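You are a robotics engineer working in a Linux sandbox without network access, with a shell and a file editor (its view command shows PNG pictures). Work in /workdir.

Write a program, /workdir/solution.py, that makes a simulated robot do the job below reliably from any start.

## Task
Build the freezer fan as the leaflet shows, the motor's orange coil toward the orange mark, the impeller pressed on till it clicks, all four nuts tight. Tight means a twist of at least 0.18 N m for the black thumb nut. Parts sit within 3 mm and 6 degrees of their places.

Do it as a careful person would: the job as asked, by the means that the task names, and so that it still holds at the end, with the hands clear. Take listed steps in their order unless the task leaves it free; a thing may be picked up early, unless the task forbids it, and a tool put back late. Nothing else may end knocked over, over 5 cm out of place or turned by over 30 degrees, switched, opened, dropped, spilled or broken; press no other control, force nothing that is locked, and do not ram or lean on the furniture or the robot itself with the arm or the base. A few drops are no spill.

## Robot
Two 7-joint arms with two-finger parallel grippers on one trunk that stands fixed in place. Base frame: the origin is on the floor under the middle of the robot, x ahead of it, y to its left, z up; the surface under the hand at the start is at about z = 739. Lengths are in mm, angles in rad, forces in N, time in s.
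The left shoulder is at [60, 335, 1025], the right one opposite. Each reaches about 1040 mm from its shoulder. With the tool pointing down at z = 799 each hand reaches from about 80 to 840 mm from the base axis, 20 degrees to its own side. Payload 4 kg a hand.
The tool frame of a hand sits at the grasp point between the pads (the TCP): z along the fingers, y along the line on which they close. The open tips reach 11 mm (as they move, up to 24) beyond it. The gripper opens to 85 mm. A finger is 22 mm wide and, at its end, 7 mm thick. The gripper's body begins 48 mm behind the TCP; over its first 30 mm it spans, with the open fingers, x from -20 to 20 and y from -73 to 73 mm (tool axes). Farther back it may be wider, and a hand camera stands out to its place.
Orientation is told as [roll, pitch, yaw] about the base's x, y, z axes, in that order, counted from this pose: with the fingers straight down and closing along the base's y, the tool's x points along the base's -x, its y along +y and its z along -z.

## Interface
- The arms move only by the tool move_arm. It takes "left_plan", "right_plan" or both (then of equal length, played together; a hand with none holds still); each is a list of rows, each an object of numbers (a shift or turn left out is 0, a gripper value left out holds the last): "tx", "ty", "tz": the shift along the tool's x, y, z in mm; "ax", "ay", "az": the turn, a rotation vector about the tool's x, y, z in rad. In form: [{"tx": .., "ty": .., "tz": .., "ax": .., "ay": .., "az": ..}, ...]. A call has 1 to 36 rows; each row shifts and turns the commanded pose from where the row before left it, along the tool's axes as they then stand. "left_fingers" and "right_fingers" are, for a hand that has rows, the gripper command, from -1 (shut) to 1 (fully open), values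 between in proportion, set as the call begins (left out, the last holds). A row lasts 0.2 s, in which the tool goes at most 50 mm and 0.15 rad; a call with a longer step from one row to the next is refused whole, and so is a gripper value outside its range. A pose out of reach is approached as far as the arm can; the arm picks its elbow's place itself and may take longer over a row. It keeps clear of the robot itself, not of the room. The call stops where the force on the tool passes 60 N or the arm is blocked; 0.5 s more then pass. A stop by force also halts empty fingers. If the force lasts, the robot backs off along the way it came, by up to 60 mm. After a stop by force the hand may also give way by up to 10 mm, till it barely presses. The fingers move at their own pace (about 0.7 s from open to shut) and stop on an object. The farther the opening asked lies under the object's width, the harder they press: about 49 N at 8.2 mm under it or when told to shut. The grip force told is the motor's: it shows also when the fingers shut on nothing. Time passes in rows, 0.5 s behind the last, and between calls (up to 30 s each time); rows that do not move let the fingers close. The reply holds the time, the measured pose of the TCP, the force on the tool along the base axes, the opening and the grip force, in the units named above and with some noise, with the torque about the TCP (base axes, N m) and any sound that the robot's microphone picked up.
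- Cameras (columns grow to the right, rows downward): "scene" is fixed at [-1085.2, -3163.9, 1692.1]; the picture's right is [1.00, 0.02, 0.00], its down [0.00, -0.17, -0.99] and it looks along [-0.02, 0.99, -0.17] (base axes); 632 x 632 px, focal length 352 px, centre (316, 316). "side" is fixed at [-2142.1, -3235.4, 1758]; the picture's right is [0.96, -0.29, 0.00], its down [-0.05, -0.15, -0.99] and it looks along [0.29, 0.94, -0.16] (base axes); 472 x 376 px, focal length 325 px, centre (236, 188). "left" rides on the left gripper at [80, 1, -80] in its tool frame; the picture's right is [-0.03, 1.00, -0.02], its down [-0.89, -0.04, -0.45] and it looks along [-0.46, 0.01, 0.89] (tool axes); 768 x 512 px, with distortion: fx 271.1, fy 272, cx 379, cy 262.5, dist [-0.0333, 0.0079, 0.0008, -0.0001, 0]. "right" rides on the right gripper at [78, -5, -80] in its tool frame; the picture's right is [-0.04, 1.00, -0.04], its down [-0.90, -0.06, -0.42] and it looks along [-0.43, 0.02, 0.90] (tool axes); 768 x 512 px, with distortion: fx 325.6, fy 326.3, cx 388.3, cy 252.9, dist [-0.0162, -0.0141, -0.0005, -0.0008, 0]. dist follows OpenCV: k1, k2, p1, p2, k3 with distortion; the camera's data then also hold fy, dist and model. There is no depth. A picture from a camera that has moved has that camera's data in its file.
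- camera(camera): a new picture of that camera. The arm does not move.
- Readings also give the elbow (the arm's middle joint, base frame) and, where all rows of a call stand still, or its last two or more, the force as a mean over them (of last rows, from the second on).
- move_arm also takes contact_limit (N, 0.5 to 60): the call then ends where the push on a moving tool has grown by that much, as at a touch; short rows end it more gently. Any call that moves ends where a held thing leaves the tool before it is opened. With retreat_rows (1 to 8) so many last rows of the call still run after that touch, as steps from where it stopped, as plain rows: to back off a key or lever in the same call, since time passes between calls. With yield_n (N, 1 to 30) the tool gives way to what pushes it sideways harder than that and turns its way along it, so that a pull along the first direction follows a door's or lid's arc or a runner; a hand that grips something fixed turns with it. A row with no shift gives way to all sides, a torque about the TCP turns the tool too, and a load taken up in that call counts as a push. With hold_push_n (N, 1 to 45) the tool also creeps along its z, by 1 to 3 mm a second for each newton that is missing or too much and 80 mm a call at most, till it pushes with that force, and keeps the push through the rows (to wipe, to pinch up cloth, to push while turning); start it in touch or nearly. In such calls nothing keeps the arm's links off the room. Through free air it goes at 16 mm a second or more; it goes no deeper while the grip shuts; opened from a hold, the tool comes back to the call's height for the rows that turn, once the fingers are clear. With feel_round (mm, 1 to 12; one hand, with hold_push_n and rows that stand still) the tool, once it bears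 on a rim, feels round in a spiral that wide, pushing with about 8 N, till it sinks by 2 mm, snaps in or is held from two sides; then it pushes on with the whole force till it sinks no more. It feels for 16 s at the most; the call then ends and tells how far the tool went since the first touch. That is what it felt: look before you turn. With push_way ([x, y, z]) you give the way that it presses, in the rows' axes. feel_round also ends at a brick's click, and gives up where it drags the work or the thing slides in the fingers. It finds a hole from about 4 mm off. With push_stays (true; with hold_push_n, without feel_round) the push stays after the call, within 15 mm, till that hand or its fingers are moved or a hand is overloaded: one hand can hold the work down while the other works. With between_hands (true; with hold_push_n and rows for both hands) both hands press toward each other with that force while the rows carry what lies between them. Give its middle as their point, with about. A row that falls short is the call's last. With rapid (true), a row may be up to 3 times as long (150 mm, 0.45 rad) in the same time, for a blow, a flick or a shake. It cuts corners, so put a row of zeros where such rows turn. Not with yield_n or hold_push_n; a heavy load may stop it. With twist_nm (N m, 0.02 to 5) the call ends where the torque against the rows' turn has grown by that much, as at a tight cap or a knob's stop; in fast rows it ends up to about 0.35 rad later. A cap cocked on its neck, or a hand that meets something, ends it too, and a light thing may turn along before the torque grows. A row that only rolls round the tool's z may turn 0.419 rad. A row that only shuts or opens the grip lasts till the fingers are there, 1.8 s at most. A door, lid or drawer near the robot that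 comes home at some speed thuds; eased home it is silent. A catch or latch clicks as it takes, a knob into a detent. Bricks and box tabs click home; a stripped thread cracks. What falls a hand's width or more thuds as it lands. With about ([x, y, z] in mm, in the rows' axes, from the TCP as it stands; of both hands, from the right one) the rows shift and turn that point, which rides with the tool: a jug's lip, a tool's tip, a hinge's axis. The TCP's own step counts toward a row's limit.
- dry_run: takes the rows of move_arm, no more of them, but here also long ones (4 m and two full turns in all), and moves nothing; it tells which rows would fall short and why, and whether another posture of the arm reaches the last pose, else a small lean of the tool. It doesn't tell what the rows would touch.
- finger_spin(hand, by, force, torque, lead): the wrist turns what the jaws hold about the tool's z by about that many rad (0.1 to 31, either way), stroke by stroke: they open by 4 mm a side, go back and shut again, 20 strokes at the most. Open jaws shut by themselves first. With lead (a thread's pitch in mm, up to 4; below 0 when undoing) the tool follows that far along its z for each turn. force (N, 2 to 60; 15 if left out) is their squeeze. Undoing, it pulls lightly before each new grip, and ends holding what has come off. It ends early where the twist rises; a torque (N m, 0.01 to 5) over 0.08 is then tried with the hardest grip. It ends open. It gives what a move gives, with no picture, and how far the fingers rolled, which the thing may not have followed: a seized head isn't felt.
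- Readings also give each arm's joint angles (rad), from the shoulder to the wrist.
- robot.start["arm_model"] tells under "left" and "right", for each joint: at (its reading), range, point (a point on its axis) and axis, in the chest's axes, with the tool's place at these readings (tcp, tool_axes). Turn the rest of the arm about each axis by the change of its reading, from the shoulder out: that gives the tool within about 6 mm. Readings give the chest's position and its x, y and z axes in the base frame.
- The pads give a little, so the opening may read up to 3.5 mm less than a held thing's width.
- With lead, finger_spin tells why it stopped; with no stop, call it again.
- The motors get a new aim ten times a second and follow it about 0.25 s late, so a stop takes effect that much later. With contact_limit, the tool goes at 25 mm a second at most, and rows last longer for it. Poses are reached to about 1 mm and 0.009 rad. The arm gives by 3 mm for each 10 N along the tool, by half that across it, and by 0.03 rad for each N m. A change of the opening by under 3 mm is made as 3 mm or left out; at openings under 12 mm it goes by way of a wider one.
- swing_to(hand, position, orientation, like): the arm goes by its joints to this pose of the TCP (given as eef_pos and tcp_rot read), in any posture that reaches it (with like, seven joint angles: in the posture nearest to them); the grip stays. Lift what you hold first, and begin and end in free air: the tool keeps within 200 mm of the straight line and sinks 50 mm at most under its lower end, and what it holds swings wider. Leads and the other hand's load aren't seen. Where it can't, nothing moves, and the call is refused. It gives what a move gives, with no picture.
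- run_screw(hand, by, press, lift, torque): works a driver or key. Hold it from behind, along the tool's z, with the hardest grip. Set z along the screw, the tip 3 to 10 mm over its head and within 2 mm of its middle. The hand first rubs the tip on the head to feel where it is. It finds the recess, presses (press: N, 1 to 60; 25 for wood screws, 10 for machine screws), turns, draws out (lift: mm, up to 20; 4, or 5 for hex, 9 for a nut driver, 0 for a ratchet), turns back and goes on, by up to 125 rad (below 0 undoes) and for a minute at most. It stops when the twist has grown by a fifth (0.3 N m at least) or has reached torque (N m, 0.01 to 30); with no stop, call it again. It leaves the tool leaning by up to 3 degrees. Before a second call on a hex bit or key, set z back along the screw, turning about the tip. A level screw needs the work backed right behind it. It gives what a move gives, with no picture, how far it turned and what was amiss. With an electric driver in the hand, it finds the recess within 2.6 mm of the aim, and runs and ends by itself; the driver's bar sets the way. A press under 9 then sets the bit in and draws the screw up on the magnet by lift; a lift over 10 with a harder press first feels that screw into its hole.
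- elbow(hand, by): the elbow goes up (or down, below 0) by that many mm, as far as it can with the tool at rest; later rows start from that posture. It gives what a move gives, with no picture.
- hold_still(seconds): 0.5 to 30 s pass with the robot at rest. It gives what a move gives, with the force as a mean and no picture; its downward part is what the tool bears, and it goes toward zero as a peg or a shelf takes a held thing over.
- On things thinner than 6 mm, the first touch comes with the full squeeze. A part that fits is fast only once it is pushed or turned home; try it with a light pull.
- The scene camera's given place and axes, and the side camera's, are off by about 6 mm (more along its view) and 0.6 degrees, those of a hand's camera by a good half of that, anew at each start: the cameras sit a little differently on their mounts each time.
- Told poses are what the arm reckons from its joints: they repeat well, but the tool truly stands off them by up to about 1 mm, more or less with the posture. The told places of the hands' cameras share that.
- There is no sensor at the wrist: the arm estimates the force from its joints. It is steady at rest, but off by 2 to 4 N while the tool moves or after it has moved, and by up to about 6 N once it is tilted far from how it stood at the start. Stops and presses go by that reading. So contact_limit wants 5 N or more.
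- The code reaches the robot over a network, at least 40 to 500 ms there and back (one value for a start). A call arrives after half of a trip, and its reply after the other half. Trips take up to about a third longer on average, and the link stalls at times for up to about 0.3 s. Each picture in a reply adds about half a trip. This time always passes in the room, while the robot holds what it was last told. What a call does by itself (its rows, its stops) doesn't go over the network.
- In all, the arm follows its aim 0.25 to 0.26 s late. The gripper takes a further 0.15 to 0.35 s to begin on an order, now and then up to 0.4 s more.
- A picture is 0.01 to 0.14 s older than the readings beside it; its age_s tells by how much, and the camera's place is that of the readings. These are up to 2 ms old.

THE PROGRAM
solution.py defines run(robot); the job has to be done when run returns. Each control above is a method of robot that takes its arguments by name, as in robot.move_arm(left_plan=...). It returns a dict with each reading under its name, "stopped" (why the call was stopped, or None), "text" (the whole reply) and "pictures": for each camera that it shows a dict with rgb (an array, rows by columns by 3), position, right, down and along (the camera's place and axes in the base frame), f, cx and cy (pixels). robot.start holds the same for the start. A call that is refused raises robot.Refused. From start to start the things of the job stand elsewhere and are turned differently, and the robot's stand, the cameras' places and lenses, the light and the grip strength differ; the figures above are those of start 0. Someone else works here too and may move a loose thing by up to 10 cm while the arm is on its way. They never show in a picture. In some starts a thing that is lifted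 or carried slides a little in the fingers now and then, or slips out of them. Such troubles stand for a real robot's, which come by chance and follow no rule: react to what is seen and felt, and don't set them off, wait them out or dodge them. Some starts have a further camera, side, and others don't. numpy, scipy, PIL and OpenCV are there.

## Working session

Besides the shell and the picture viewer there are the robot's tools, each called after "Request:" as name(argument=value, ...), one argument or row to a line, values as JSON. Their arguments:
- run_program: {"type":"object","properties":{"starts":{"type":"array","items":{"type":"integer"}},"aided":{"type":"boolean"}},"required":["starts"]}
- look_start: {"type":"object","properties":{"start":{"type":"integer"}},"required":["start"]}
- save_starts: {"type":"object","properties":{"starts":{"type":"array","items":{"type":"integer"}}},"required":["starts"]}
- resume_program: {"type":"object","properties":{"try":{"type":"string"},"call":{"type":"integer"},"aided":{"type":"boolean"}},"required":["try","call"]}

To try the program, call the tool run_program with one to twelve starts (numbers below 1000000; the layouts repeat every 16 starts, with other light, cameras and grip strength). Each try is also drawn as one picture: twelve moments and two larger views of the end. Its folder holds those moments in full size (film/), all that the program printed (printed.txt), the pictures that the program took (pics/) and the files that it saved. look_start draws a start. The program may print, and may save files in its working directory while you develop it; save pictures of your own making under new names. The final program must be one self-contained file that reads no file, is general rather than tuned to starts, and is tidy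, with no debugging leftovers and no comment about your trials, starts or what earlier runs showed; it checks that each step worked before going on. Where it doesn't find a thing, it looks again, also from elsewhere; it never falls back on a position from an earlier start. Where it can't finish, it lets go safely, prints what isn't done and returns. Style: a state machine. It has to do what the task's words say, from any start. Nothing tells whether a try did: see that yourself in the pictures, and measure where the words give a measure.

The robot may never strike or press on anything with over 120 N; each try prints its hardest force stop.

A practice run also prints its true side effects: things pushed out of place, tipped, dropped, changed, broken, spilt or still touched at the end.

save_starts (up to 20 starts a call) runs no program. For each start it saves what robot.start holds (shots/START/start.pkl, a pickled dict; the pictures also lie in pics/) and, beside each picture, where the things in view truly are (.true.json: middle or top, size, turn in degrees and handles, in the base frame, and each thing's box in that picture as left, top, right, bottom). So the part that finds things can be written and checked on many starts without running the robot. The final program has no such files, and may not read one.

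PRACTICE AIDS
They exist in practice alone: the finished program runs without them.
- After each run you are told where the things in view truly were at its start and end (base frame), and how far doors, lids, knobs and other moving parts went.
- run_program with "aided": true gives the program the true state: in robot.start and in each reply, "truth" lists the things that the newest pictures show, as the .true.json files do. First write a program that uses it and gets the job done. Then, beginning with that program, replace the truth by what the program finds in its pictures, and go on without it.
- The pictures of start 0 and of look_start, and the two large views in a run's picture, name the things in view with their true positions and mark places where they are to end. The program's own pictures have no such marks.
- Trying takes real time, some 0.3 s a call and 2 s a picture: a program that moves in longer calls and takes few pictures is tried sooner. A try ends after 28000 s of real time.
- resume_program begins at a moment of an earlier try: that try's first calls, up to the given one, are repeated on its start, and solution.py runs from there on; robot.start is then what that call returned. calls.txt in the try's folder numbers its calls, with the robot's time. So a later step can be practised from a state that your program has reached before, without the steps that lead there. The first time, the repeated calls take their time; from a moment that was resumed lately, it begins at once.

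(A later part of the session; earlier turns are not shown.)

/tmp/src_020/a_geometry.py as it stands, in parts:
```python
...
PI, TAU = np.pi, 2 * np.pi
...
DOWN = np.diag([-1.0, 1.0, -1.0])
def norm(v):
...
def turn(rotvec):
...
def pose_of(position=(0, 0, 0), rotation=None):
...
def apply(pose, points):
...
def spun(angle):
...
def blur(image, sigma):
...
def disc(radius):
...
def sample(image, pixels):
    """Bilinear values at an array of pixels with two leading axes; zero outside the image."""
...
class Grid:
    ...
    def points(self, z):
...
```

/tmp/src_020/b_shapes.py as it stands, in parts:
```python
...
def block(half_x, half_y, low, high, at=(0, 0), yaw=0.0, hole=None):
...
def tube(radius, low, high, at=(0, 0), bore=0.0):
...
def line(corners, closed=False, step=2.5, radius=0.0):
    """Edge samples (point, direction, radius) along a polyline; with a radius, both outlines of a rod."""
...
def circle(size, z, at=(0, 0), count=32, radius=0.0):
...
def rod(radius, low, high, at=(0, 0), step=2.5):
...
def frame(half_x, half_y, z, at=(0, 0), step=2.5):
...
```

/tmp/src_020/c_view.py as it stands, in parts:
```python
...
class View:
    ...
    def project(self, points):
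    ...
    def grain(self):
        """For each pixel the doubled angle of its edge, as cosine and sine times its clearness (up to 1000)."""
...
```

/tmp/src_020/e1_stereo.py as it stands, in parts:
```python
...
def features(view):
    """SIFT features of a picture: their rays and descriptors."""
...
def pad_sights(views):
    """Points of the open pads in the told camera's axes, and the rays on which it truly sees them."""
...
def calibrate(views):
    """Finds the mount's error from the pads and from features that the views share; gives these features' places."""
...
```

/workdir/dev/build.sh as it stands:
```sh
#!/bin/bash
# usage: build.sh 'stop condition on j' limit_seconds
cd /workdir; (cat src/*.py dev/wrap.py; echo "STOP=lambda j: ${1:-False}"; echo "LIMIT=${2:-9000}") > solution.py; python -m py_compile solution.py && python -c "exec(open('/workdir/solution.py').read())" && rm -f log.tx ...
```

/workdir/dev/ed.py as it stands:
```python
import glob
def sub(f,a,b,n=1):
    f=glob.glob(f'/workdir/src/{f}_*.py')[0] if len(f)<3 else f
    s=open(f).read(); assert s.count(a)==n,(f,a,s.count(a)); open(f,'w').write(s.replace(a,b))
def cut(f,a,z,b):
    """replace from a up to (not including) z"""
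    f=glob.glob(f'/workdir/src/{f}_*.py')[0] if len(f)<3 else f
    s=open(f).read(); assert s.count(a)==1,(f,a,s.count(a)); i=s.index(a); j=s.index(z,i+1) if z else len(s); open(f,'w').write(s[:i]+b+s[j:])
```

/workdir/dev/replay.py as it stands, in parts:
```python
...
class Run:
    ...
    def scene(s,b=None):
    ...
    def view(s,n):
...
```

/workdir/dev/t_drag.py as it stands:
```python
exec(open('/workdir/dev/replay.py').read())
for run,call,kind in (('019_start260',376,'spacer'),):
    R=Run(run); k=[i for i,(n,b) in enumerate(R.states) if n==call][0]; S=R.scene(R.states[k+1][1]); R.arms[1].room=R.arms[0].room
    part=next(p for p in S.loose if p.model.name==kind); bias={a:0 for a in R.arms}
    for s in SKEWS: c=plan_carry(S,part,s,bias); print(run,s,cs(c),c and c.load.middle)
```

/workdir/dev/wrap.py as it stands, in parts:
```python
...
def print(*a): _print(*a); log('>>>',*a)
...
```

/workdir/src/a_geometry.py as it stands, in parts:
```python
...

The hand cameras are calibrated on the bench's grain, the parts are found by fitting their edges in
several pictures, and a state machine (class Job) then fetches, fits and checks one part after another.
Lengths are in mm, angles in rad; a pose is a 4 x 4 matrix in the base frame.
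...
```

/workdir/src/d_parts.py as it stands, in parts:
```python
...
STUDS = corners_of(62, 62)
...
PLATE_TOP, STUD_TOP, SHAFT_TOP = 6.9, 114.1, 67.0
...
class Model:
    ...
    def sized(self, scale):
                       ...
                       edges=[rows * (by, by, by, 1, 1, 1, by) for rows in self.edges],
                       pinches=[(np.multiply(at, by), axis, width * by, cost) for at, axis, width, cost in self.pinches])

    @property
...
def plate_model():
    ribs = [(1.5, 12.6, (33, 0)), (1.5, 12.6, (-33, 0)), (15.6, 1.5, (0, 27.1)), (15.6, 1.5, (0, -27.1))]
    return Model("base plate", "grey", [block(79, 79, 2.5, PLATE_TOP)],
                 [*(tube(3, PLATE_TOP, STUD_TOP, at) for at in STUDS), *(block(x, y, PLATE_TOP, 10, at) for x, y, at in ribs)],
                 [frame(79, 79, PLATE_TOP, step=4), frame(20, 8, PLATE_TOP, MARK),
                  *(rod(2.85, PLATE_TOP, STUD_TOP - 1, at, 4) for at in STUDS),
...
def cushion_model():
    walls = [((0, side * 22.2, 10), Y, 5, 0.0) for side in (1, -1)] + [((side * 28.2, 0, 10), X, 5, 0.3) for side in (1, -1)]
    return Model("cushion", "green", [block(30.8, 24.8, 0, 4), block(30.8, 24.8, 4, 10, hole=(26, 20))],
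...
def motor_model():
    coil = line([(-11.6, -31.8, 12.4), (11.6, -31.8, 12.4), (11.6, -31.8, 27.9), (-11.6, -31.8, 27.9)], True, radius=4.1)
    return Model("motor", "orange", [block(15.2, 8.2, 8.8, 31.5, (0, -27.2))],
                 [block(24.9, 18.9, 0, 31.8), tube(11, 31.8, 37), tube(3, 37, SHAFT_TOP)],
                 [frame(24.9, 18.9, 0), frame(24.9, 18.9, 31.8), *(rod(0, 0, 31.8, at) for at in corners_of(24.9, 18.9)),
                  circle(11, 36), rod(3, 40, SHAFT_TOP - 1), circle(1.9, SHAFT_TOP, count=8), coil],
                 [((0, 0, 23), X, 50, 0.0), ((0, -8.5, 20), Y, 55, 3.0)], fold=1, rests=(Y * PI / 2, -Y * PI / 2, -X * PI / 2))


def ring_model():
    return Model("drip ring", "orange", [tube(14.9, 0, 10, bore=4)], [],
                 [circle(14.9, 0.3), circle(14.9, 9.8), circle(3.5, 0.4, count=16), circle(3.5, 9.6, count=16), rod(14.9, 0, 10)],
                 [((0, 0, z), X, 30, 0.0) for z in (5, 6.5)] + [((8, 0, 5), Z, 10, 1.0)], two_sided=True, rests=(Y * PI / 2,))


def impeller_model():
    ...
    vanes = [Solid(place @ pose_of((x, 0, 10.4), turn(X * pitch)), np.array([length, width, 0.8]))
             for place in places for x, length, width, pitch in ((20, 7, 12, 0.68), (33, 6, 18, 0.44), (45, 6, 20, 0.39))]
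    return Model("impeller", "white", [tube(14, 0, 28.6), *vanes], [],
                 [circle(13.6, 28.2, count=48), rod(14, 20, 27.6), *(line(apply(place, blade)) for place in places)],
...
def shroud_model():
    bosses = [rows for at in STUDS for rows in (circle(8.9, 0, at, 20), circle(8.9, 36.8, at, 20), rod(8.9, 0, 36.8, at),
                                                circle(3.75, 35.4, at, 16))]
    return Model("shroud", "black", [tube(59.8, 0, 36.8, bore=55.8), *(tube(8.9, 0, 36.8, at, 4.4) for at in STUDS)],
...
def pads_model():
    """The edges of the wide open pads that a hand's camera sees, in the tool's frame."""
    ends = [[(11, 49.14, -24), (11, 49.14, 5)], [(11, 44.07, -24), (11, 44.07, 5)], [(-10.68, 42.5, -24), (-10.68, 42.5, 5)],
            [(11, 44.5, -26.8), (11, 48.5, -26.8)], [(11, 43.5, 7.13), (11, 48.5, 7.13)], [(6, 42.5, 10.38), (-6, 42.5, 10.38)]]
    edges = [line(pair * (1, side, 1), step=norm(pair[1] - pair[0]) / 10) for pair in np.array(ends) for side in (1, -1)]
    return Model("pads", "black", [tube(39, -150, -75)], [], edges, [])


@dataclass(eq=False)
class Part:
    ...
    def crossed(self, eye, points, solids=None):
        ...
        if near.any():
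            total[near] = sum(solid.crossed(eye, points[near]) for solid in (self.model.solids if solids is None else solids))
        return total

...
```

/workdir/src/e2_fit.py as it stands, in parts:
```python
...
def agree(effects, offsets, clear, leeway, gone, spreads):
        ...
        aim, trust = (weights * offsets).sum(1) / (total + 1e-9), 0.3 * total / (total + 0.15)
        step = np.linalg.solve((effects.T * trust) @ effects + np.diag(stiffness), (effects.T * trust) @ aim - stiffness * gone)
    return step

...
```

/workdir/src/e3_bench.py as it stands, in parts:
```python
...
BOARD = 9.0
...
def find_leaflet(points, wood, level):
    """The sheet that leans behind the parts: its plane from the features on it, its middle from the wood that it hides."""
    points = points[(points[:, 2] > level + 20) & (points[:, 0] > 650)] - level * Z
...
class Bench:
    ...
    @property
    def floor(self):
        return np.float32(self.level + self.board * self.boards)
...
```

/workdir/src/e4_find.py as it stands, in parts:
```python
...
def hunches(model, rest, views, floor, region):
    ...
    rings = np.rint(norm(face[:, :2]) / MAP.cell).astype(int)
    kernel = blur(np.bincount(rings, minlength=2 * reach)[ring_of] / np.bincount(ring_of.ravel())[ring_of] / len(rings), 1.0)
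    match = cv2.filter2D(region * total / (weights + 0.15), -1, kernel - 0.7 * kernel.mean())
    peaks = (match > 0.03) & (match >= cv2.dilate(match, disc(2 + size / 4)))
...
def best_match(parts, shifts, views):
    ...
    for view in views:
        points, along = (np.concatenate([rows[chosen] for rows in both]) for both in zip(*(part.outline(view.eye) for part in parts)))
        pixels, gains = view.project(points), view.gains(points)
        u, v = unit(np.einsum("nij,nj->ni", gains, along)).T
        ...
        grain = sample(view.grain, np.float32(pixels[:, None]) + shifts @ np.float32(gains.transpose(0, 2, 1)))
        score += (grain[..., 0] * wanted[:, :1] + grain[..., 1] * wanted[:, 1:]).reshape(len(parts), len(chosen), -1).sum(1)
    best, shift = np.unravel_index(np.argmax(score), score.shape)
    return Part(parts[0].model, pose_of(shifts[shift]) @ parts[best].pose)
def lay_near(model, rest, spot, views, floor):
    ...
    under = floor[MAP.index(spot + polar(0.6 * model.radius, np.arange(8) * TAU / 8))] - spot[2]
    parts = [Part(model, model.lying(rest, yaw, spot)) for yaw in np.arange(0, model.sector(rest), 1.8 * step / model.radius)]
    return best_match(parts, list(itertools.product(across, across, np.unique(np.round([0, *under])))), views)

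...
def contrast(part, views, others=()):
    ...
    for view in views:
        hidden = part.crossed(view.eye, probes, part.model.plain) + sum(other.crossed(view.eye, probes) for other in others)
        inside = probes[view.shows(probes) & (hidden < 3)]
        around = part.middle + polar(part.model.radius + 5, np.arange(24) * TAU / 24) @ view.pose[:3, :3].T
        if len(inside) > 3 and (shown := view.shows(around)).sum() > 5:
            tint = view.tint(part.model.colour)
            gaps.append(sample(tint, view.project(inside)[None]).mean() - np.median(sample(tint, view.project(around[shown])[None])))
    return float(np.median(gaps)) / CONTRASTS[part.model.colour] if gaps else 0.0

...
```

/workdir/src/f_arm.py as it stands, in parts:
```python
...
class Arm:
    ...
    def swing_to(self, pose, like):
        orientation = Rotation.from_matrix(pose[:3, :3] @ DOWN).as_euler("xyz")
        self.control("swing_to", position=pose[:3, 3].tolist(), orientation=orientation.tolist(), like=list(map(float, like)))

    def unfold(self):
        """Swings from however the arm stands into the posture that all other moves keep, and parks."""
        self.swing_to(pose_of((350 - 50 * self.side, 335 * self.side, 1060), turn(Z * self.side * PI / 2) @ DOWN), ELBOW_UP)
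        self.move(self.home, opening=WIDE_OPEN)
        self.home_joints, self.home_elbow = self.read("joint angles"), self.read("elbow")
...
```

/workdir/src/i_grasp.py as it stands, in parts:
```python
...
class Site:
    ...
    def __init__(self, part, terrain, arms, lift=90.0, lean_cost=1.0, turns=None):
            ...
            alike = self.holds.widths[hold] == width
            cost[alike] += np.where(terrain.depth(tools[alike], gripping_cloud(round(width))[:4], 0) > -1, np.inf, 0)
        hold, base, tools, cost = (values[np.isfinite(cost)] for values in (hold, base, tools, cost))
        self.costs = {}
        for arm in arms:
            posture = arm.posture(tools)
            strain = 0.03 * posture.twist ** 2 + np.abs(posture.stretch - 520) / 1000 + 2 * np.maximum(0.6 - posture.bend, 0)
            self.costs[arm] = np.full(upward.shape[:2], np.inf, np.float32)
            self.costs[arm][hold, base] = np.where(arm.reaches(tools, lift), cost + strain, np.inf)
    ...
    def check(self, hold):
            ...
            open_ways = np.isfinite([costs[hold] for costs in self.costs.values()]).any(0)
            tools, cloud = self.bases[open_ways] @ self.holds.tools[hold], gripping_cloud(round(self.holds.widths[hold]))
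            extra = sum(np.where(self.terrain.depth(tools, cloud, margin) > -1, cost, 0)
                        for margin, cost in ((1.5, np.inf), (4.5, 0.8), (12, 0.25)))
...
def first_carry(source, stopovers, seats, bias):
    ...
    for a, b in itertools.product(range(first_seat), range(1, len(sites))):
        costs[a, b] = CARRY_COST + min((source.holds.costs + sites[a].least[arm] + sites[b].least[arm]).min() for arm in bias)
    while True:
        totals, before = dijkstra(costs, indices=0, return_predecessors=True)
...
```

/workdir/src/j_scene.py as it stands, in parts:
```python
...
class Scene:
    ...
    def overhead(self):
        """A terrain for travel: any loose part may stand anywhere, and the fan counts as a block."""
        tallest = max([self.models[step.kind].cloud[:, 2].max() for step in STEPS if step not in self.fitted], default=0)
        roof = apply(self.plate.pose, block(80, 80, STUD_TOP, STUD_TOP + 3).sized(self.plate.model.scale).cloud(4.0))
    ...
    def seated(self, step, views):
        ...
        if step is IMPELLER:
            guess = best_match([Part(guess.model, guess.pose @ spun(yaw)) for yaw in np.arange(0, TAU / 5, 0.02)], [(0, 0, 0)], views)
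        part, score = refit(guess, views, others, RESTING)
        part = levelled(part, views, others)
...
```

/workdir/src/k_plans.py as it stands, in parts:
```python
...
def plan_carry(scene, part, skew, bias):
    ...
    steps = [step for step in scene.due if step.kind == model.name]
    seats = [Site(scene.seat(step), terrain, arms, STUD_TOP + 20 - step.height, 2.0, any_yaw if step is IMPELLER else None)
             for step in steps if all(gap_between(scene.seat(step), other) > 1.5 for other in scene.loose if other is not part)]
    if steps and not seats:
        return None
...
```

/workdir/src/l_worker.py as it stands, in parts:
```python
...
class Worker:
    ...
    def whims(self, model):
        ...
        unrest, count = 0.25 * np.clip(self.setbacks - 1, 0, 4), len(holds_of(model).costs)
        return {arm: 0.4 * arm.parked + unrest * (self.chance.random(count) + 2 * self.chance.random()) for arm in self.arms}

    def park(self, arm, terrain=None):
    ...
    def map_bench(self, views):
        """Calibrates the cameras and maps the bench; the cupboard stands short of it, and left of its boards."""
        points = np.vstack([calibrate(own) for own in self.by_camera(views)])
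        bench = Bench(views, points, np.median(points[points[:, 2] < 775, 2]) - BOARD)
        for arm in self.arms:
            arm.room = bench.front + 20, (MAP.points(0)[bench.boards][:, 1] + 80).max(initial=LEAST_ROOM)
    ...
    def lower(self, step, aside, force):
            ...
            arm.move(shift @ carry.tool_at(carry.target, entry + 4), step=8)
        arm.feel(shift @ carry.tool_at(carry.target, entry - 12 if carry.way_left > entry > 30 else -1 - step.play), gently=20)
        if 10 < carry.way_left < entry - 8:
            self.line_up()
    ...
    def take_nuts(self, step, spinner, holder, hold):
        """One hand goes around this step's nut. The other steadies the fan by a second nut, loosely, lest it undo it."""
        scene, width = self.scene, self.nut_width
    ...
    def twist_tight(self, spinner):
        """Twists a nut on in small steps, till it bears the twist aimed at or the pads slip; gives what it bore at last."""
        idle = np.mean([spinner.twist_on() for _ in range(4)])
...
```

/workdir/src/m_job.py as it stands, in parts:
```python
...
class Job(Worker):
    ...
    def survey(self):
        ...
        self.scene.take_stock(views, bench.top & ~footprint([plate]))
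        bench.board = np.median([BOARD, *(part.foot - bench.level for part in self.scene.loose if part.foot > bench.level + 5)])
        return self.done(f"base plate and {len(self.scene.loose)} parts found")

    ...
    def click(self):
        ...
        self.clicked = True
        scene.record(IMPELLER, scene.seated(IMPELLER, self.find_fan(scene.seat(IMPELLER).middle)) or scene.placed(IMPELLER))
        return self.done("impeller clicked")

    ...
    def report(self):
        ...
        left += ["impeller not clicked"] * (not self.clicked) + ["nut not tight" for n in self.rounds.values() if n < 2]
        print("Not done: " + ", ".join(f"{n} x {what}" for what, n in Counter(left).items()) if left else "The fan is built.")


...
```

```bash
cd /workdir && cat src/c_view.py src/e1_stereo.py; grep -h "==" runs/019_start261/log.txt | awk '{print $4,$NF}' | tr '\n' ';'; grep -h "==" runs/019_start257/log.txt | awk '{print $4,$NF}' | uniq -f1 | tr '\n' ';'
```

```text
# ---------------------------------------------------------------------------------------- pictures


@dataclass(eq=False)
class Mount:
    """What all pictures of a hand camera share."""
    error: np.ndarray = field(default_factory=pose_of)  # how it truly stands against its told pose
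    rise: float = 0.0  # by so much its arm reckons things higher than both arms do on average


class View:
    """One picture of a hand camera, with the poses of the camera and of the hand that took it."""

    def __init__(self, picture, mount, told, tool, opening):
        self.rgb = np.ascontiguousarray(picture["rgb"], np.uint8)
        self.focal = np.array([picture["f"], picture.get("fy", picture["f"])], float)
        self.centre = np.array([picture["cx"], picture["cy"]], float)
        self.dist = np.array(picture.get("dist", np.zeros(5)), float)
        self.picture, self.mount, self.told, self.tool, self.opening = picture, mount, told, tool, opening

    @property
    def pose(self):
        return self.told @ self.mount.error

    @property
    def eye(self):
        return self.pose[:3, 3]

    def project(self, points):
        local = (points - self.eye) @ self.pose[:3, :3]
        depth = np.maximum(local[..., 2], 1.0)
        x, y = local[..., 0] / depth, local[..., 1] / depth
        k1, k2, p1, p2, k3 = self.dist
        r2 = x * x + y * y
        gain = 1 + r2 * (k1 + r2 * (k2 + r2 * k3))
        flat = np.stack([x * gain + 2 * p1 * x * y + p2 * (r2 + 2 * x * x),
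                         y * gain + 2 * p2 * x * y + p1 * (r2 + 2 * y * y)], -1)
        faithful = (depth > 10) & (r2 < 3.0) & (1 + r2 * (3 * k1 + 5 * k2 * r2) > 0.7)
        return np.where(faithful[..., None], flat * self.focal + self.centre, -99.0)

    def gains(self, points):
        """The pixels by which each point's image moves for a mm along x, y and z."""
        return 10 * (self.project(points[:, None] + 0.1 * np.eye(3)) - self.project(points)[:, None]).transpose(0, 2, 1)

    def rays(self, pixels):
        """Directions through the pixels, in the camera's own axes."""
        matrix = np.array([[self.focal[0], 0, self.centre[0]], [0, self.focal[1], self.centre[1]], [0, 0, 1]])
        flat = cv2.undistortPointsIter(np.asarray(pixels, float).reshape(-1, 1, 2), matrix, self.dist,
                                       None, None, (cv2.TERM_CRITERIA_COUNT, 20, 0))[:, 0]
        return np.c_[flat, np.ones(len(flat))]

    def framed(self, pixels):
        return ((pixels > 4) & (pixels < np.array(self.rgb.shape[1::-1]) - 5)).all(-1)

    @cached_property
    def unhidden(self):
        """A mask of the pixels that the hand itself does not cover."""
        height, width = self.rgb.shape[:2]
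        pixels = np.dstack(np.meshgrid(np.arange(1.5, width, 4), np.arange(1.5, height, 4)))
        camera = inverse(self.tool) @ self.pose
        ends = apply(camera, 300 * self.rays(pixels))
        hidden = sum(solid.crossed(camera[:3, 3], ends) for solid in finger_solids(self.opening, 1.2))
        return cv2.resize(np.uint8(hidden < 0.01).reshape(pixels.shape[:2]), (width, height))

    def shows(self, points):
        """Which points lie in the picture and not behind the hand."""
        pixels = self.project(points)
        framed = self.framed(pixels)
        columns, rows = np.moveaxis(np.where(framed[..., None], pixels + 0.5, 0).astype(int), -1, 0)
        return framed & (self.unhidden[rows, columns] > 0)

    @property
    @lru_cache(maxsize=6)
    def slopes(self):
        smooth = blur(self.rgb, 0.8)
        return [cv2.Sobel(smooth, -1, *order, scale=1 / 8) for order in ((1, 0), (0, 1))]

    @cached_property
    def faint(self):
        """The slope under which an edge is hardly told from the grain."""
        across, down = self.slopes
        return 1.0 + 2.0 * float(np.sqrt(np.percentile((across ** 2 + down ** 2).sum(2)[::4, ::4], 40)))

    @cached_property
    def grain(self):
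        """For each pixel the doubled angle of its edge, as cosine and sine times its clearness (up to 1000)."""
        across, down = self.slopes
        xx, yy, xy = (across ** 2).sum(2), (down ** 2).sum(2), (across * down).sum(2)
        total = xx + yy + 0.3 * blur(xx + yy, 2.0) + (1.5 * self.faint) ** 2
        return np.int16(1000 * np.dstack([(xx - yy) / total, 2 * xy / total]))

    def tint(self, colour):
        """How much of a colour each pixel has; only differences within a picture mean anything."""
        red, green, blue = cv2.split(np.log(blur(self.rgb, 0.7) + 15))
        if colour == "wiry":
            return 5 * blur(np.minimum(np.abs(green - blur(green, 2.5)), 0.12), 4)
        return {"white": blue, "black": -green, "green": green - np.maximum(red, blue), "orange": red - green,
                "grey": blue - red}[colour]

    def edges_across(self, pixels, normals, span):
        """The edges met along each normal: their offsets in pixels and their clearness (0 where there is none)."""
        offsets = np.arange(-span, span + 0.1, 0.5)
        spots = pixels[:, None] + normals[:, None] * offsets[:, None]
        across, down = (sample(slope, spots) for slope in self.slopes)
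        nx, ny = normals[:, :1, None], normals[:, 1:, None]
        slope, askew = norm(across * nx + down * ny), norm(down * nx - across * ny)
        before, here, after = slope[:, :-4], slope[:, 2:-2], slope[:, 4:]
        peak = (here > slope[:, 1:-3]) & (here >= slope[:, 3:-1]) & (here > before) & (here > after)
        shift = 0.5 * (after - before) / np.maximum(2 * here - before - after, 1e-6)
        clear = here ** 2 / (here ** 2 + 9 * askew[:, 2:-2] ** 2 + self.faint ** 2)
        rank = np.sqrt(here / (slope.max(1, keepdims=True) + 1e-6))
        return offsets[2:-2] + np.where(peak, shift, 0), np.where(peak, clear * clear * rank, 0)


def tip_reach(opening):
    """How far the finger tips stand out beyond the TCP; the fingers swing on links 55 mm long."""
    return 24.6 - 55 + np.sqrt(55 ** 2 - (opening / 2 - 6.3) ** 2)


def finger_solids(opening, margin=0.0):
    """Pads, their backs, the links above them and the gripper's body, in the tool's frame."""
    tip, pad, solids = tip_reach(opening), opening / 2, []
    for half_x, inner, outer, low, high in ((11, pad, pad + 7, -38, 0), (7.5, pad + 7, pad + 10, -38, -3),
                                            (7.5, pad + 7, pad + 14, -38, -12), (14, pad, pad + 24, -56, -36),
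                                            (19.5, pad, pad + 20, -62, -38), (20, 10.5, min(pad + 42, 73), -80, -56)):
        solids += [block(half_x + margin, (outer - inner) / 2 + margin, tip + low, tip + high + margin,
                         (0, side * (inner + outer) / 2)) for side in (1, -1)]
    return solids + [block(20, 73, -90, -48), tube(39, -150, -75)]


# ------------------------------------------------------------------------- calibration by features


@lru_cache(maxsize=40)
def features(view):
    """SIFT features of a picture: their rays and descriptors."""
    grey = blur(cv2.cvtColor(view.rgb, cv2.COLOR_RGB2GRAY), 0.5)
    even = np.uint8(np.clip(128 * (grey + 10) / (blur(grey, 25) + 10), 0, 255))
    spots, codes = cv2.SIFT_create(1500, contrastThreshold=0.01).detectAndCompute(even, cv2.erode(view.unhidden, disc(8)))
    rays = view.rays([spot.pt for spot in spots])
    central = norm(rays[:, :2]) < 1.3
    return unit(rays[central]), np.sqrt(codes / codes.sum(1, keepdims=True))[central]


def meeting(poses_a, rays_a, poses_b, rays_b):
    """Where pairs of rays come closest, and by what angle they miss each other."""
    a, b = (np.einsum("...ij,...j->...i", pose[..., :3, :3], ray) for pose, ray in ((poses_a, rays_a), (poses_b, rays_b)))
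    base, across = poses_b[..., :3, 3] - poses_a[..., :3, 3], np.cross(a, b)
    reach = (np.cross(base, b) * across).sum(1) / ((across ** 2).sum(1) + 1e-12)
    miss = (base * across).sum(1) / np.hypot(norm(np.cross(base, a)), norm(np.cross(base, b)))
    return poses_a[..., :3, 3] + a * reach[:, None], np.where((reach > 40) & (norm(across) > 0.1), miss, 1.0)


def pad_sights(views):
    """Points of the open pads in the told camera's axes, and the rays on which it truly sees them."""
    told = np.mean([inverse(view.tool) @ view.told for view in views], 0)
    picture = {**views[0].picture, "rgb": np.median([view.rgb for view in views], 0)}
    still = View(picture, views[0].mount, told, pose_of(), views[0].opening)
    still.unhidden = np.ones(still.rgb.shape[:2])
    pads = fit(Part(pads_model(), pose_of()), [still], (1.5, 1.5, 1.5, 0.006, 0.006, 0.006), axes=pose_of(), widest=5.0)
    pads = fit(pads, [still], (3, 3, 3, 0.03, 0.03, 0.03), axes=pose_of(), widest=1.5)
    points = pads.model.rows[:None if support(pads, [still]) > 0.7 else 0:4, :3]
    return apply(inverse(told), points), unit(apply(inverse(still.pose) @ pads.pose, points))


def calibrate(views):
    """Finds the mount's error from the pads and from features that the views share; gives these features' places."""
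    found, pairs = [features(view) for view in views], []
    for (a, (rays_a, codes_a)), (b, (rays_b, codes_b)) in itertools.combinations(zip(views, found), 2):
        unlike = 1 - codes_a @ codes_b.T
        nearest, second = np.partition(unlike, 1, axis=1)[:, :2].T
        partners = rays_b[unlike.argmin(1)]
        points, miss = meeting(a.pose, rays_a, b.pose, partners)
        good = np.flatnonzero((nearest < 0.55 * second) & (np.abs(miss) < 0.03) & (points[:, 2] > 680))
        pairs += [(a.told, rays_a[k], b.told, partners[k], min(1, 40 / len(good))) for k in good]
    if len(pairs) < 30:
        raise Setback("too few features to calibrate a camera")
    told_a, rays_a, told_b, rays_b, weights = map(np.array, zip(*pairs))

    def met(numbers):
        error = pose_of(4 * numbers[:3], turn(0.008 * numbers[3:]))
        return error, *meeting(told_a @ error, rays_a, told_b @ error, rays_b)

    def misfit(numbers, usual, pad_points, pad_rays):
        error, _, miss = met(numbers)
        return np.r_[np.sign(miss) * np.sqrt(0.3 * weights * np.log1p((miss / usual) ** 2)), numbers,
                     200 * (unit(apply(inverse(error), pad_points)) - pad_rays).ravel()]

    rough = least_squares(misfit, np.zeros(6), args=(0.008, *np.zeros((2, 0, 3)))).x
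    views[0].mount.error = met(rough)[0]
    views[0].mount.error, points, miss = met(least_squares(misfit, rough, args=(0.002, *pad_sights(views))).x)
    return points[np.abs(miss) < 0.003]


survey 107;choose 494;inspect 494;plan 494;pick 494;bring 494;insert 494;check 494;choose 494;inspect 494;plan 494;pick 494;bring 494;insert 494;check 494;choose 494;inspect 494;plan 494;pick 494;bring 494;survey 107;choose 489;
```

```bash
cd /workdir && python - <<'E'
exec(open('dev/ed.py').read())
sub('l','''            calibrate(own)
        plate = marked''','''            calibrate(own)
        features.cache_clear()
        plate = marked''')
E
tail -4 runs/019_start261/log.txt | cut -c1-250; tail -3 runs/019_start261/calls.txt; tail -3 runs/019_start261/printed.txt; cat /sys/fs/cgroup/memory.max /sys/fs/cgroup/memory.events /sys/fs/cgroup/memory.peak 2>/dev/null; free -m; dmesg 2>/dev/null | tail -5; df -h /workdir /tmp | cat; du -sh runs
```

```text
[152 p61]  track: True [576.5  30.9 731.4] y80.6 t0.0 s=0.73 TRUTH d=[-0.5 -0.1  1.4] y81.0 t0 (0.1s)
[152 p61]  in_hand: shift [-0.18 -0.11  0.  ] turn [-0.01  0.24  0.  ] s=0.56 TRUTH d=[ 0.2 -0.6  0.3] y-145.0 t0 (0.4s)
[152 p61]  line_up: off [ 1.14  0.41 56.21] (0.6s)
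[153 p61]    427.0 l move_a {'plan': 4} [577.2, 30.7, 838.5] [0.0, -0.007, 2.716] F [0.1, 0.0, 0.3] Mz 0.04 w 27.6 57.0  (2.4s)
152 424.4 s camera
153 427.0 s move_arm
154 427.5 s camera
base plate and 14 parts found
cushion fitted
motor fitted
               total        used        free      shared  buff/cache   available
Mem:            3983         350        3557          13         310        3632
Swap:              0           0           0
Filesystem      Size  Used Avail Use% Mounted on
/dev/vda        252G  7.1G   75G   9% /
/dev/vda        252G  7.1G   75G   9% /
5.3G	runs
```

```bash
cd /workdir && cp -r src /tmp/src_pre_tidy && python - <<'E'
exec(open('dev/ed.py').read())
sub('d','''                       pinches=[(np.multiply(at, by), axis, width * by, cost) for at, axis, width, cost in self.pinches])''','''                       pinches=[(np.multiply(at, by), axis, width * by, cost)
                                for at, axis, width, cost in self.pinches])''')
sub('d','''    return Model("base plate", "grey", [block(79, 79, 2.5, PLATE_TOP)],
                 [*(tube(3, PLATE_TOP, STUD_TOP, at) for at in STUDS), *(block(x, y, PLATE_TOP, 10, at) for x, y, at in ribs)],''','''    return Model("base plate", "grey", [block(79, 79, 2.5, PLATE_TOP)],
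                 [*(tube(3, PLATE_TOP, STUD_TOP, at) for at in STUDS),
                  *(block(x, y, PLATE_TOP, 10, at) for x, y, at in ribs)],''')
sub('d','''for side in (1, -1)] + [((side * 28.2''','''for side in (1, -1)]
    walls += [((side * 28.2''')
sub('d','''    coil = line([(-11.6, -31.8, 12.4), (11.6, -31.8, 12.4), (11.6, -31.8, 27.9), (-11.6, -31.8, 27.9)], True, radius=4.1)
''','''    coil = [(-11.6, -31.8, 12.4), (11.6, -31.8, 12.4), (11.6, -31.8, 27.9), (-11.6, -31.8, 27.9)]
''')
sub('d','count=8), coil],','count=8),\n                  line(coil, True, radius=4.1)],')
sub('d','''Y, 55, 3.0)], fold=1,''','''Y, 55, 3.0)],
                 fold=1,''')
sub('d','''circle(3.5, 9.6, count=16), rod(14.9, 0, 10)],''','''circle(3.5, 9.6, count=16),
                  rod(14.9, 0, 10)],''')
sub('d','''Z, 10, 1.0)], two_sided''','''Z, 10, 1.0)],
                 two_sided''')
sub('d','''             for place in places for x, length''','''             for place in places
             for x, length''')
sub('d','''    bosses = [rows for at in STUDS for rows in (circle(8.9, 0, at, 20), circle(8.9, 36.8, at, 20), rod(8.9, 0, 36.8, at),
                                                circle(3.75''','''    bosses = [rows for at in STUDS for rows in (circle(8.9, 0, at, 20), circle(8.9, 36.8, at, 20),
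                                                rod(8.9, 0, 36.8, at), circle(3.75''')
cut('d','    ends = [[(11, 49.14','    return Model("pads"','''    ends = [[(11, 49.14, -24), (11, 49.14, 5)], [(11, 44.07, -24), (11, 44.07, 5)],
            [(-10.68, 42.5, -24), (-10.68, 42.5, 5)], [(11, 44.5, -26.8), (11, 48.5, -26.8)],
            [(11, 43.5, 7.13), (11, 48.5, 7.13)], [(6, 42.5, 10.38), (-6, 42.5, 10.38)]]
    edges = [line(pair * (1, side, 1), step=norm(pair[1] - pair[0]) / 10)
             for pair in np.array(ends) for side in (1, -1)]
''')
sub('d','''            total[near] = sum(solid.crossed(eye, points[near]) for solid in (self.model.solids if solids is None else solids))
''','''            for solid in self.model.solids if solids is None else solids:
                total[near] += solid.crossed(eye, points[near])
''')
sub('e1','''    spots, codes = cv2.SIFT_create(1500, contrastThreshold=0.01).detectAndCompute(even, cv2.erode(view.unhidden, disc(8)))
''','''    sift = cv2.SIFT_create(1500, contrastThreshold=0.01)
    spots, codes = sift.detectAndCompute(even, cv2.erode(view.unhidden, disc(8)))
''')
sub('e1','''pose[..., :3, :3], ray) for pose, ray in''','''pose[..., :3, :3], ray)
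            for pose, ray in''')
sub('e2','''        step = np.linalg.solve((effects.T * trust) @ effects + np.diag(stiffness), (effects.T * trust) @ aim - stiffness * gone)
''','''        trusted = effects.T * trust
        step = np.linalg.solve(trusted @ effects + np.diag(stiffness), trusted @ aim - stiffness * gone)
''')
sub('e3','The sheet that leans behind the parts: its plane from the features on it, its middle from the wood that it hides.','The sheet that leans behind the parts: its plane from its features, its middle from the wood that it hides.')
sub('e4','''    kernel = blur(np.bincount(rings, minlength=2 * reach)[ring_of] / np.bincount(ring_of.ravel())[ring_of] / len(rings), 1.0)
''','''    shares = np.bincount(rings, minlength=2 * reach) / len(rings)
    kernel = blur(shares[ring_of] / np.bincount(ring_of.ravel())[ring_of], 1.0)
''')
sub('e4','''        points, along = (np.concatenate([rows[chosen] for rows in both]) for both in zip(*(part.outline(view.eye) for part in parts)))
''','''        points, along = np.concatenate([np.array(part.outline(view.eye))[:, chosen] for part in parts], 1)
''')
sub('e4','''        score += (grain[..., 0] * wanted[:, :1] + grain[..., 1] * wanted[:, 1:]).reshape(len(parts), len(chosen), -1).sum(1)
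''','''        likeness = grain[..., 0] * wanted[:, :1] + grain[..., 1] * wanted[:, 1:]
        score += likeness.reshape(len(parts), len(chosen), -1).sum(1)
''')
sub('e4','''    parts = [Part(model, model.lying(rest, yaw, spot)) for yaw in np.arange(0, model.sector(rest), 1.8 * step / model.radius)]
''','''    yaws = np.arange(0, model.sector(rest), 1.8 * step / model.radius)
    parts = [Part(model, model.lying(rest, yaw, spot)) for yaw in yaws]
''')
sub('e4','''            gaps.append(sample(tint, view.project(inside)[None]).mean() - np.median(sample(tint, view.project(around[shown])[None])))
''','''            own, usual = (sample(tint, view.project(points)[None]) for points in (inside, around[shown]))
            gaps.append(own.mean() - np.median(usual))
''')
sub('e4','''        hidden = part.crossed(view.eye, probes, part.model.plain) + sum(other.crossed(view.eye, probes) for other in others)
''','''        hidden = part.crossed(view.eye, probes, part.model.plain)
        hidden += sum(other.crossed(view.eye, probes) for other in others)
''')
sub('f','''orientation=orientation.tolist(), like=''','''orientation=orientation.tolist(),
                     like=''')
sub('f','''        self.swing_to(pose_of((350 - 50 * self.side, 335 * self.side, 1060), turn(Z * self.side * PI / 2) @ DOWN), ELBOW_UP)
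''','''        camera_inward = turn(Z * self.side * PI / 2) @ DOWN
        self.swing_to(pose_of((350 - 50 * self.side, 335 * self.side, 1060), camera_inward), ELBOW_UP)
''')
sub('i','''            cost[alike] += np.where(terrain.depth(tools[alike], gripping_cloud(round(width))[:4], 0) > -1, np.inf, 0)
''','''            cost[alike] += np.where(terrain.depth(tools[alike], gripping_cloud(round(width))[:4], 0) > -1, np.inf, 0)
''')
sub('i','''            posture = arm.posture(tools)
            strain = 0.03 * posture.twist ** 2 + np.abs(posture.stretch - 520) / 1000 + 2 * np.maximum(0.6 - posture.bend, 0)
''','''            stretch, bend, _, twist, _ = arm.posture(tools)
            strain = 0.03 * twist ** 2 + np.abs(stretch - 520) / 1000 + 2 * np.maximum(0.6 - bend, 0)
''')
sub('i','''            tools, cloud = self.bases[open_ways] @ self.holds.tools[hold], gripping_cloud(round(self.holds.widths[hold]))
''','''            tools = self.bases[open_ways] @ self.holds.tools[hold]
            cloud = gripping_cloud(round(self.holds.widths[hold]))
''')
sub('i','''        costs[a, b] = CARRY_COST + min((source.holds.costs + sites[a].least[arm] + sites[b].least[arm]).min() for arm in bias)
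''','''        hoped = [source.holds.costs + sites[a].least[arm] + sites[b].least[arm] for arm in bias]
        costs[a, b] = CARRY_COST + np.min(hoped)
''')
cut('j','        tallest = max(','    def floor(self)','''        heights = [self.models[step.kind].cloud[:, 2].max() for step in STEPS if step not in self.fitted]
        roof = block(80, 80, STUD_TOP, STUD_TOP + 3).sized(self.plate.model.scale)
        return Terrain(np.full(MAP.shape, self.bench.level + BOARD + max([30, *heights])),
                       [self.bench.leaflet_cloud, apply(self.plate.pose, roof.cloud(4.0))])

''')
sub('j','''            guess = best_match([Part(guess.model, guess.pose @ spun(yaw)) for yaw in np.arange(0, TAU / 5, 0.02)], [(0, 0, 0)], views)
''','''            guess = best_match([guess.turned(Z * yaw) for yaw in np.arange(0, TAU / 5, 0.02)], [(0, 0, 0)], views)
''')
cut('k','    seats = [Site(scene.seat(step)','    if steps and not seats','''    free = [step for step in steps
            if all(gap_between(scene.seat(step), other) > 1.5 for other in scene.loose if other is not part)]
    seats = [Site(scene.seat(step), terrain, arms, STUD_TOP + 20 - step.height, 2.0,
                  any_yaw if step is IMPELLER else None) for step in free]
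''')
sub('l','''        return {arm: 0.4 * arm.parked + unrest * (self.chance.random(count) + 2 * self.chance.random()) for arm in self.arms}''','''        return {arm: 0.4 * arm.parked + unrest * (self.chance.random(count) + 2 * self.chance.random())
                for arm in self.arms}''')
sub('l','''        arm.feel(shift @ carry.tool_at(carry.target, entry - 12 if carry.way_left > entry > 30 else -1 - step.play), gently=20)
''','''        first_halt = entry - 12 if carry.way_left > entry > 30 else -1 - step.play
        arm.feel(shift @ carry.tool_at(carry.target, first_halt), gently=20)
''')
sub('l',"One hand goes around this step's nut. The other steadies the fan by a second nut, loosely, lest it undo it.","One hand goes around this step's nut; the other steadies the fan by another, loosely, lest it undo it.")
sub('l',"Twists a nut on in small steps, till it bears the twist aimed at or the pads slip; gives what it bore at last.","Twists a nut on bit by bit, till it bears the twist aimed at or the pads slip; gives what it bore.")
sub('m','''        bench.board = np.median([BOARD, *(part.foot - bench.level for part in self.scene.loose if part.foot > bench.level + 5)])
''','''        heights = [part.foot - bench.level for part in self.scene.loose]
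        bench.board = np.median([BOARD, *(height for height in heights if height > 5)])
''')
sub('m','''        scene.record(IMPELLER, scene.seated(IMPELLER, self.find_fan(scene.seat(IMPELLER).middle)) or scene.placed(IMPELLER))
''','''        if impeller := scene.seated(IMPELLER, self.find_fan(scene.seat(IMPELLER).middle)):
            scene.record(IMPELLER, impeller)
''')
sub('m','''        print("Not done: " + ", ".join(f"{n} x {what}" for what, n in Counter(left).items()) if left else "The fan is built.")
''','''        summary = ", ".join(f"{count} x {what}" for what, count in Counter(left).items())
        print(f"Not done: {summary}" if left else "The fan is built.")
''')
sub('a',"""The hand cameras are calibrated on the bench's grain, the parts are found by fitting their edges in
several pictures, and a state machine (class Job) then fetches, fits and checks one part after another.""","""The hand cameras are calibrated on the bench's grain and on the gripper's pads, the parts are found by fitting their
edges in several pictures, and a state machine (class Job) then fetches, fits and checks one part after another.""")
E
awk 'length>120{print FILENAME":"FNR":"length": "$0}' src/*.py; python dev/t_drag.py; python dev/t_flip.py 9 | tail -5; cat dev/t_survey.py | head -30
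```

```text
src/d_parts.py:111:121:                  [frame(24.9, 18.9, 0), frame(24.9, 18.9, 31.8), *(rod(0, 0, 31.8, at) for at in corners_of(24.9, 18.9)),
019_start260 0 NONE None
019_start260 0.3 NONE None
019_start260 -0.3 NONE None
019_start260 0.55 NONE None
019_start260 -0.55 l 2.9 VIA w18 lean [33. 60.] [-11.37   0.    28.9 ]
019_start270 271 t 180 s 0.56 sunk +2.2 grounded 0.52 | s 0.61 sunk -0.5 grounded 0.61 | 179
019_start270 277 t 180 s 0.57 sunk +2.9 grounded 0.54 | s 0.60 sunk -1.0 grounded 0.59 | 178
019_start270 283 t 180 s 0.57 sunk +0.9 grounded 0.59 | s 0.64 sunk -2.0 grounded 0.57 | 179
019_start256 159 t 0 s 0.61 sunk +0.1 grounded 0.63 | s 0.40 sunk -0.6 grounded 0.40 | 0
019_start256 168 t 0 s 0.67 sunk +0.5 grounded 0.65 | s 0.39 sunk -1.8 grounded 0.44 | 0
exec(open('/workdir/dev/replay.py').read())
_ps=pad_sights; NP=[]
def pad_sights(v): r=_ps(v); NP.append(len(r[0])); return r
for d in [d for p in sys.argv[1:] for d in sorted(glob.glob('/workdir/runs/'+p))]:
    R=Run(d); S=R.scene(); t0=time.time(); NP.clear()
    for a in R.arms: a.mount=Mount()
    V=[R.view(n) for n in range(1,41)]; w=Worker.__new__(Worker); w.arms=R.arms
    w.map_bench(V[:12]); bench=w.map_bench(V[:30]); model=plate_model().sized(.96)
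    p=sightings(model,model.faces,V[:30],bench.floor,bench.top,[])[0]; p=fit_with_scale(p,V[:30]); s1=p.model.scale
    w.views_of=lambda pt,dist,n,arm,t:[v for v in V[30:] if v.mount is arm.mount]
    p=w.measure_plate(p,V[:30],None)
    pickle.dump(dict(mounts=[(a.mount.error,a.mount.rise) for a in R.arms],level=p.pose[2,3]),open(f'/workdir/dev/new_{d[-12:]}.pkl','wb'))
    print(d[-12:],NP,'scale %.4f %.4f was %.4f'%(s1,p.model.scale,S.plate.model.scale),ps(inverse(S.plate.pose)@p.pose),'rise',np.round([a.mount.rise for a in R.arms],2),'s %.2f'%support(p,V[30:]),'%.0fs'%(time.time()-t0),flush=True)
```

```bash
cd /workdir && python - <<'E'
exec(open('dev/ed.py').read())
sub('d','frame(24.9, 18.9, 31.8), *(rod','frame(24.9, 18.9, 31.8),\n                  *(rod')
E
python - <<'E'
exec(open('/workdir/dev/replay.py').read())
R=Run('019_start262'); S=R.scene(); V=[R.view(n) for n in range(1,31)]; old=S.loose; S.loose=[]
S.take_stock(V,S.bench.top&~footprint([S.plate])); print(len(S.loose),max(min(norm(p.middle-q.middle) for q in old) for p in S.loose))
print(len(pad_sights([v for v in V if v.hand=='left'])[0]))
E
dev/build.sh "j.setbacks>8" 16000
```

```text
14 0.02391678599350357
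30
built
```

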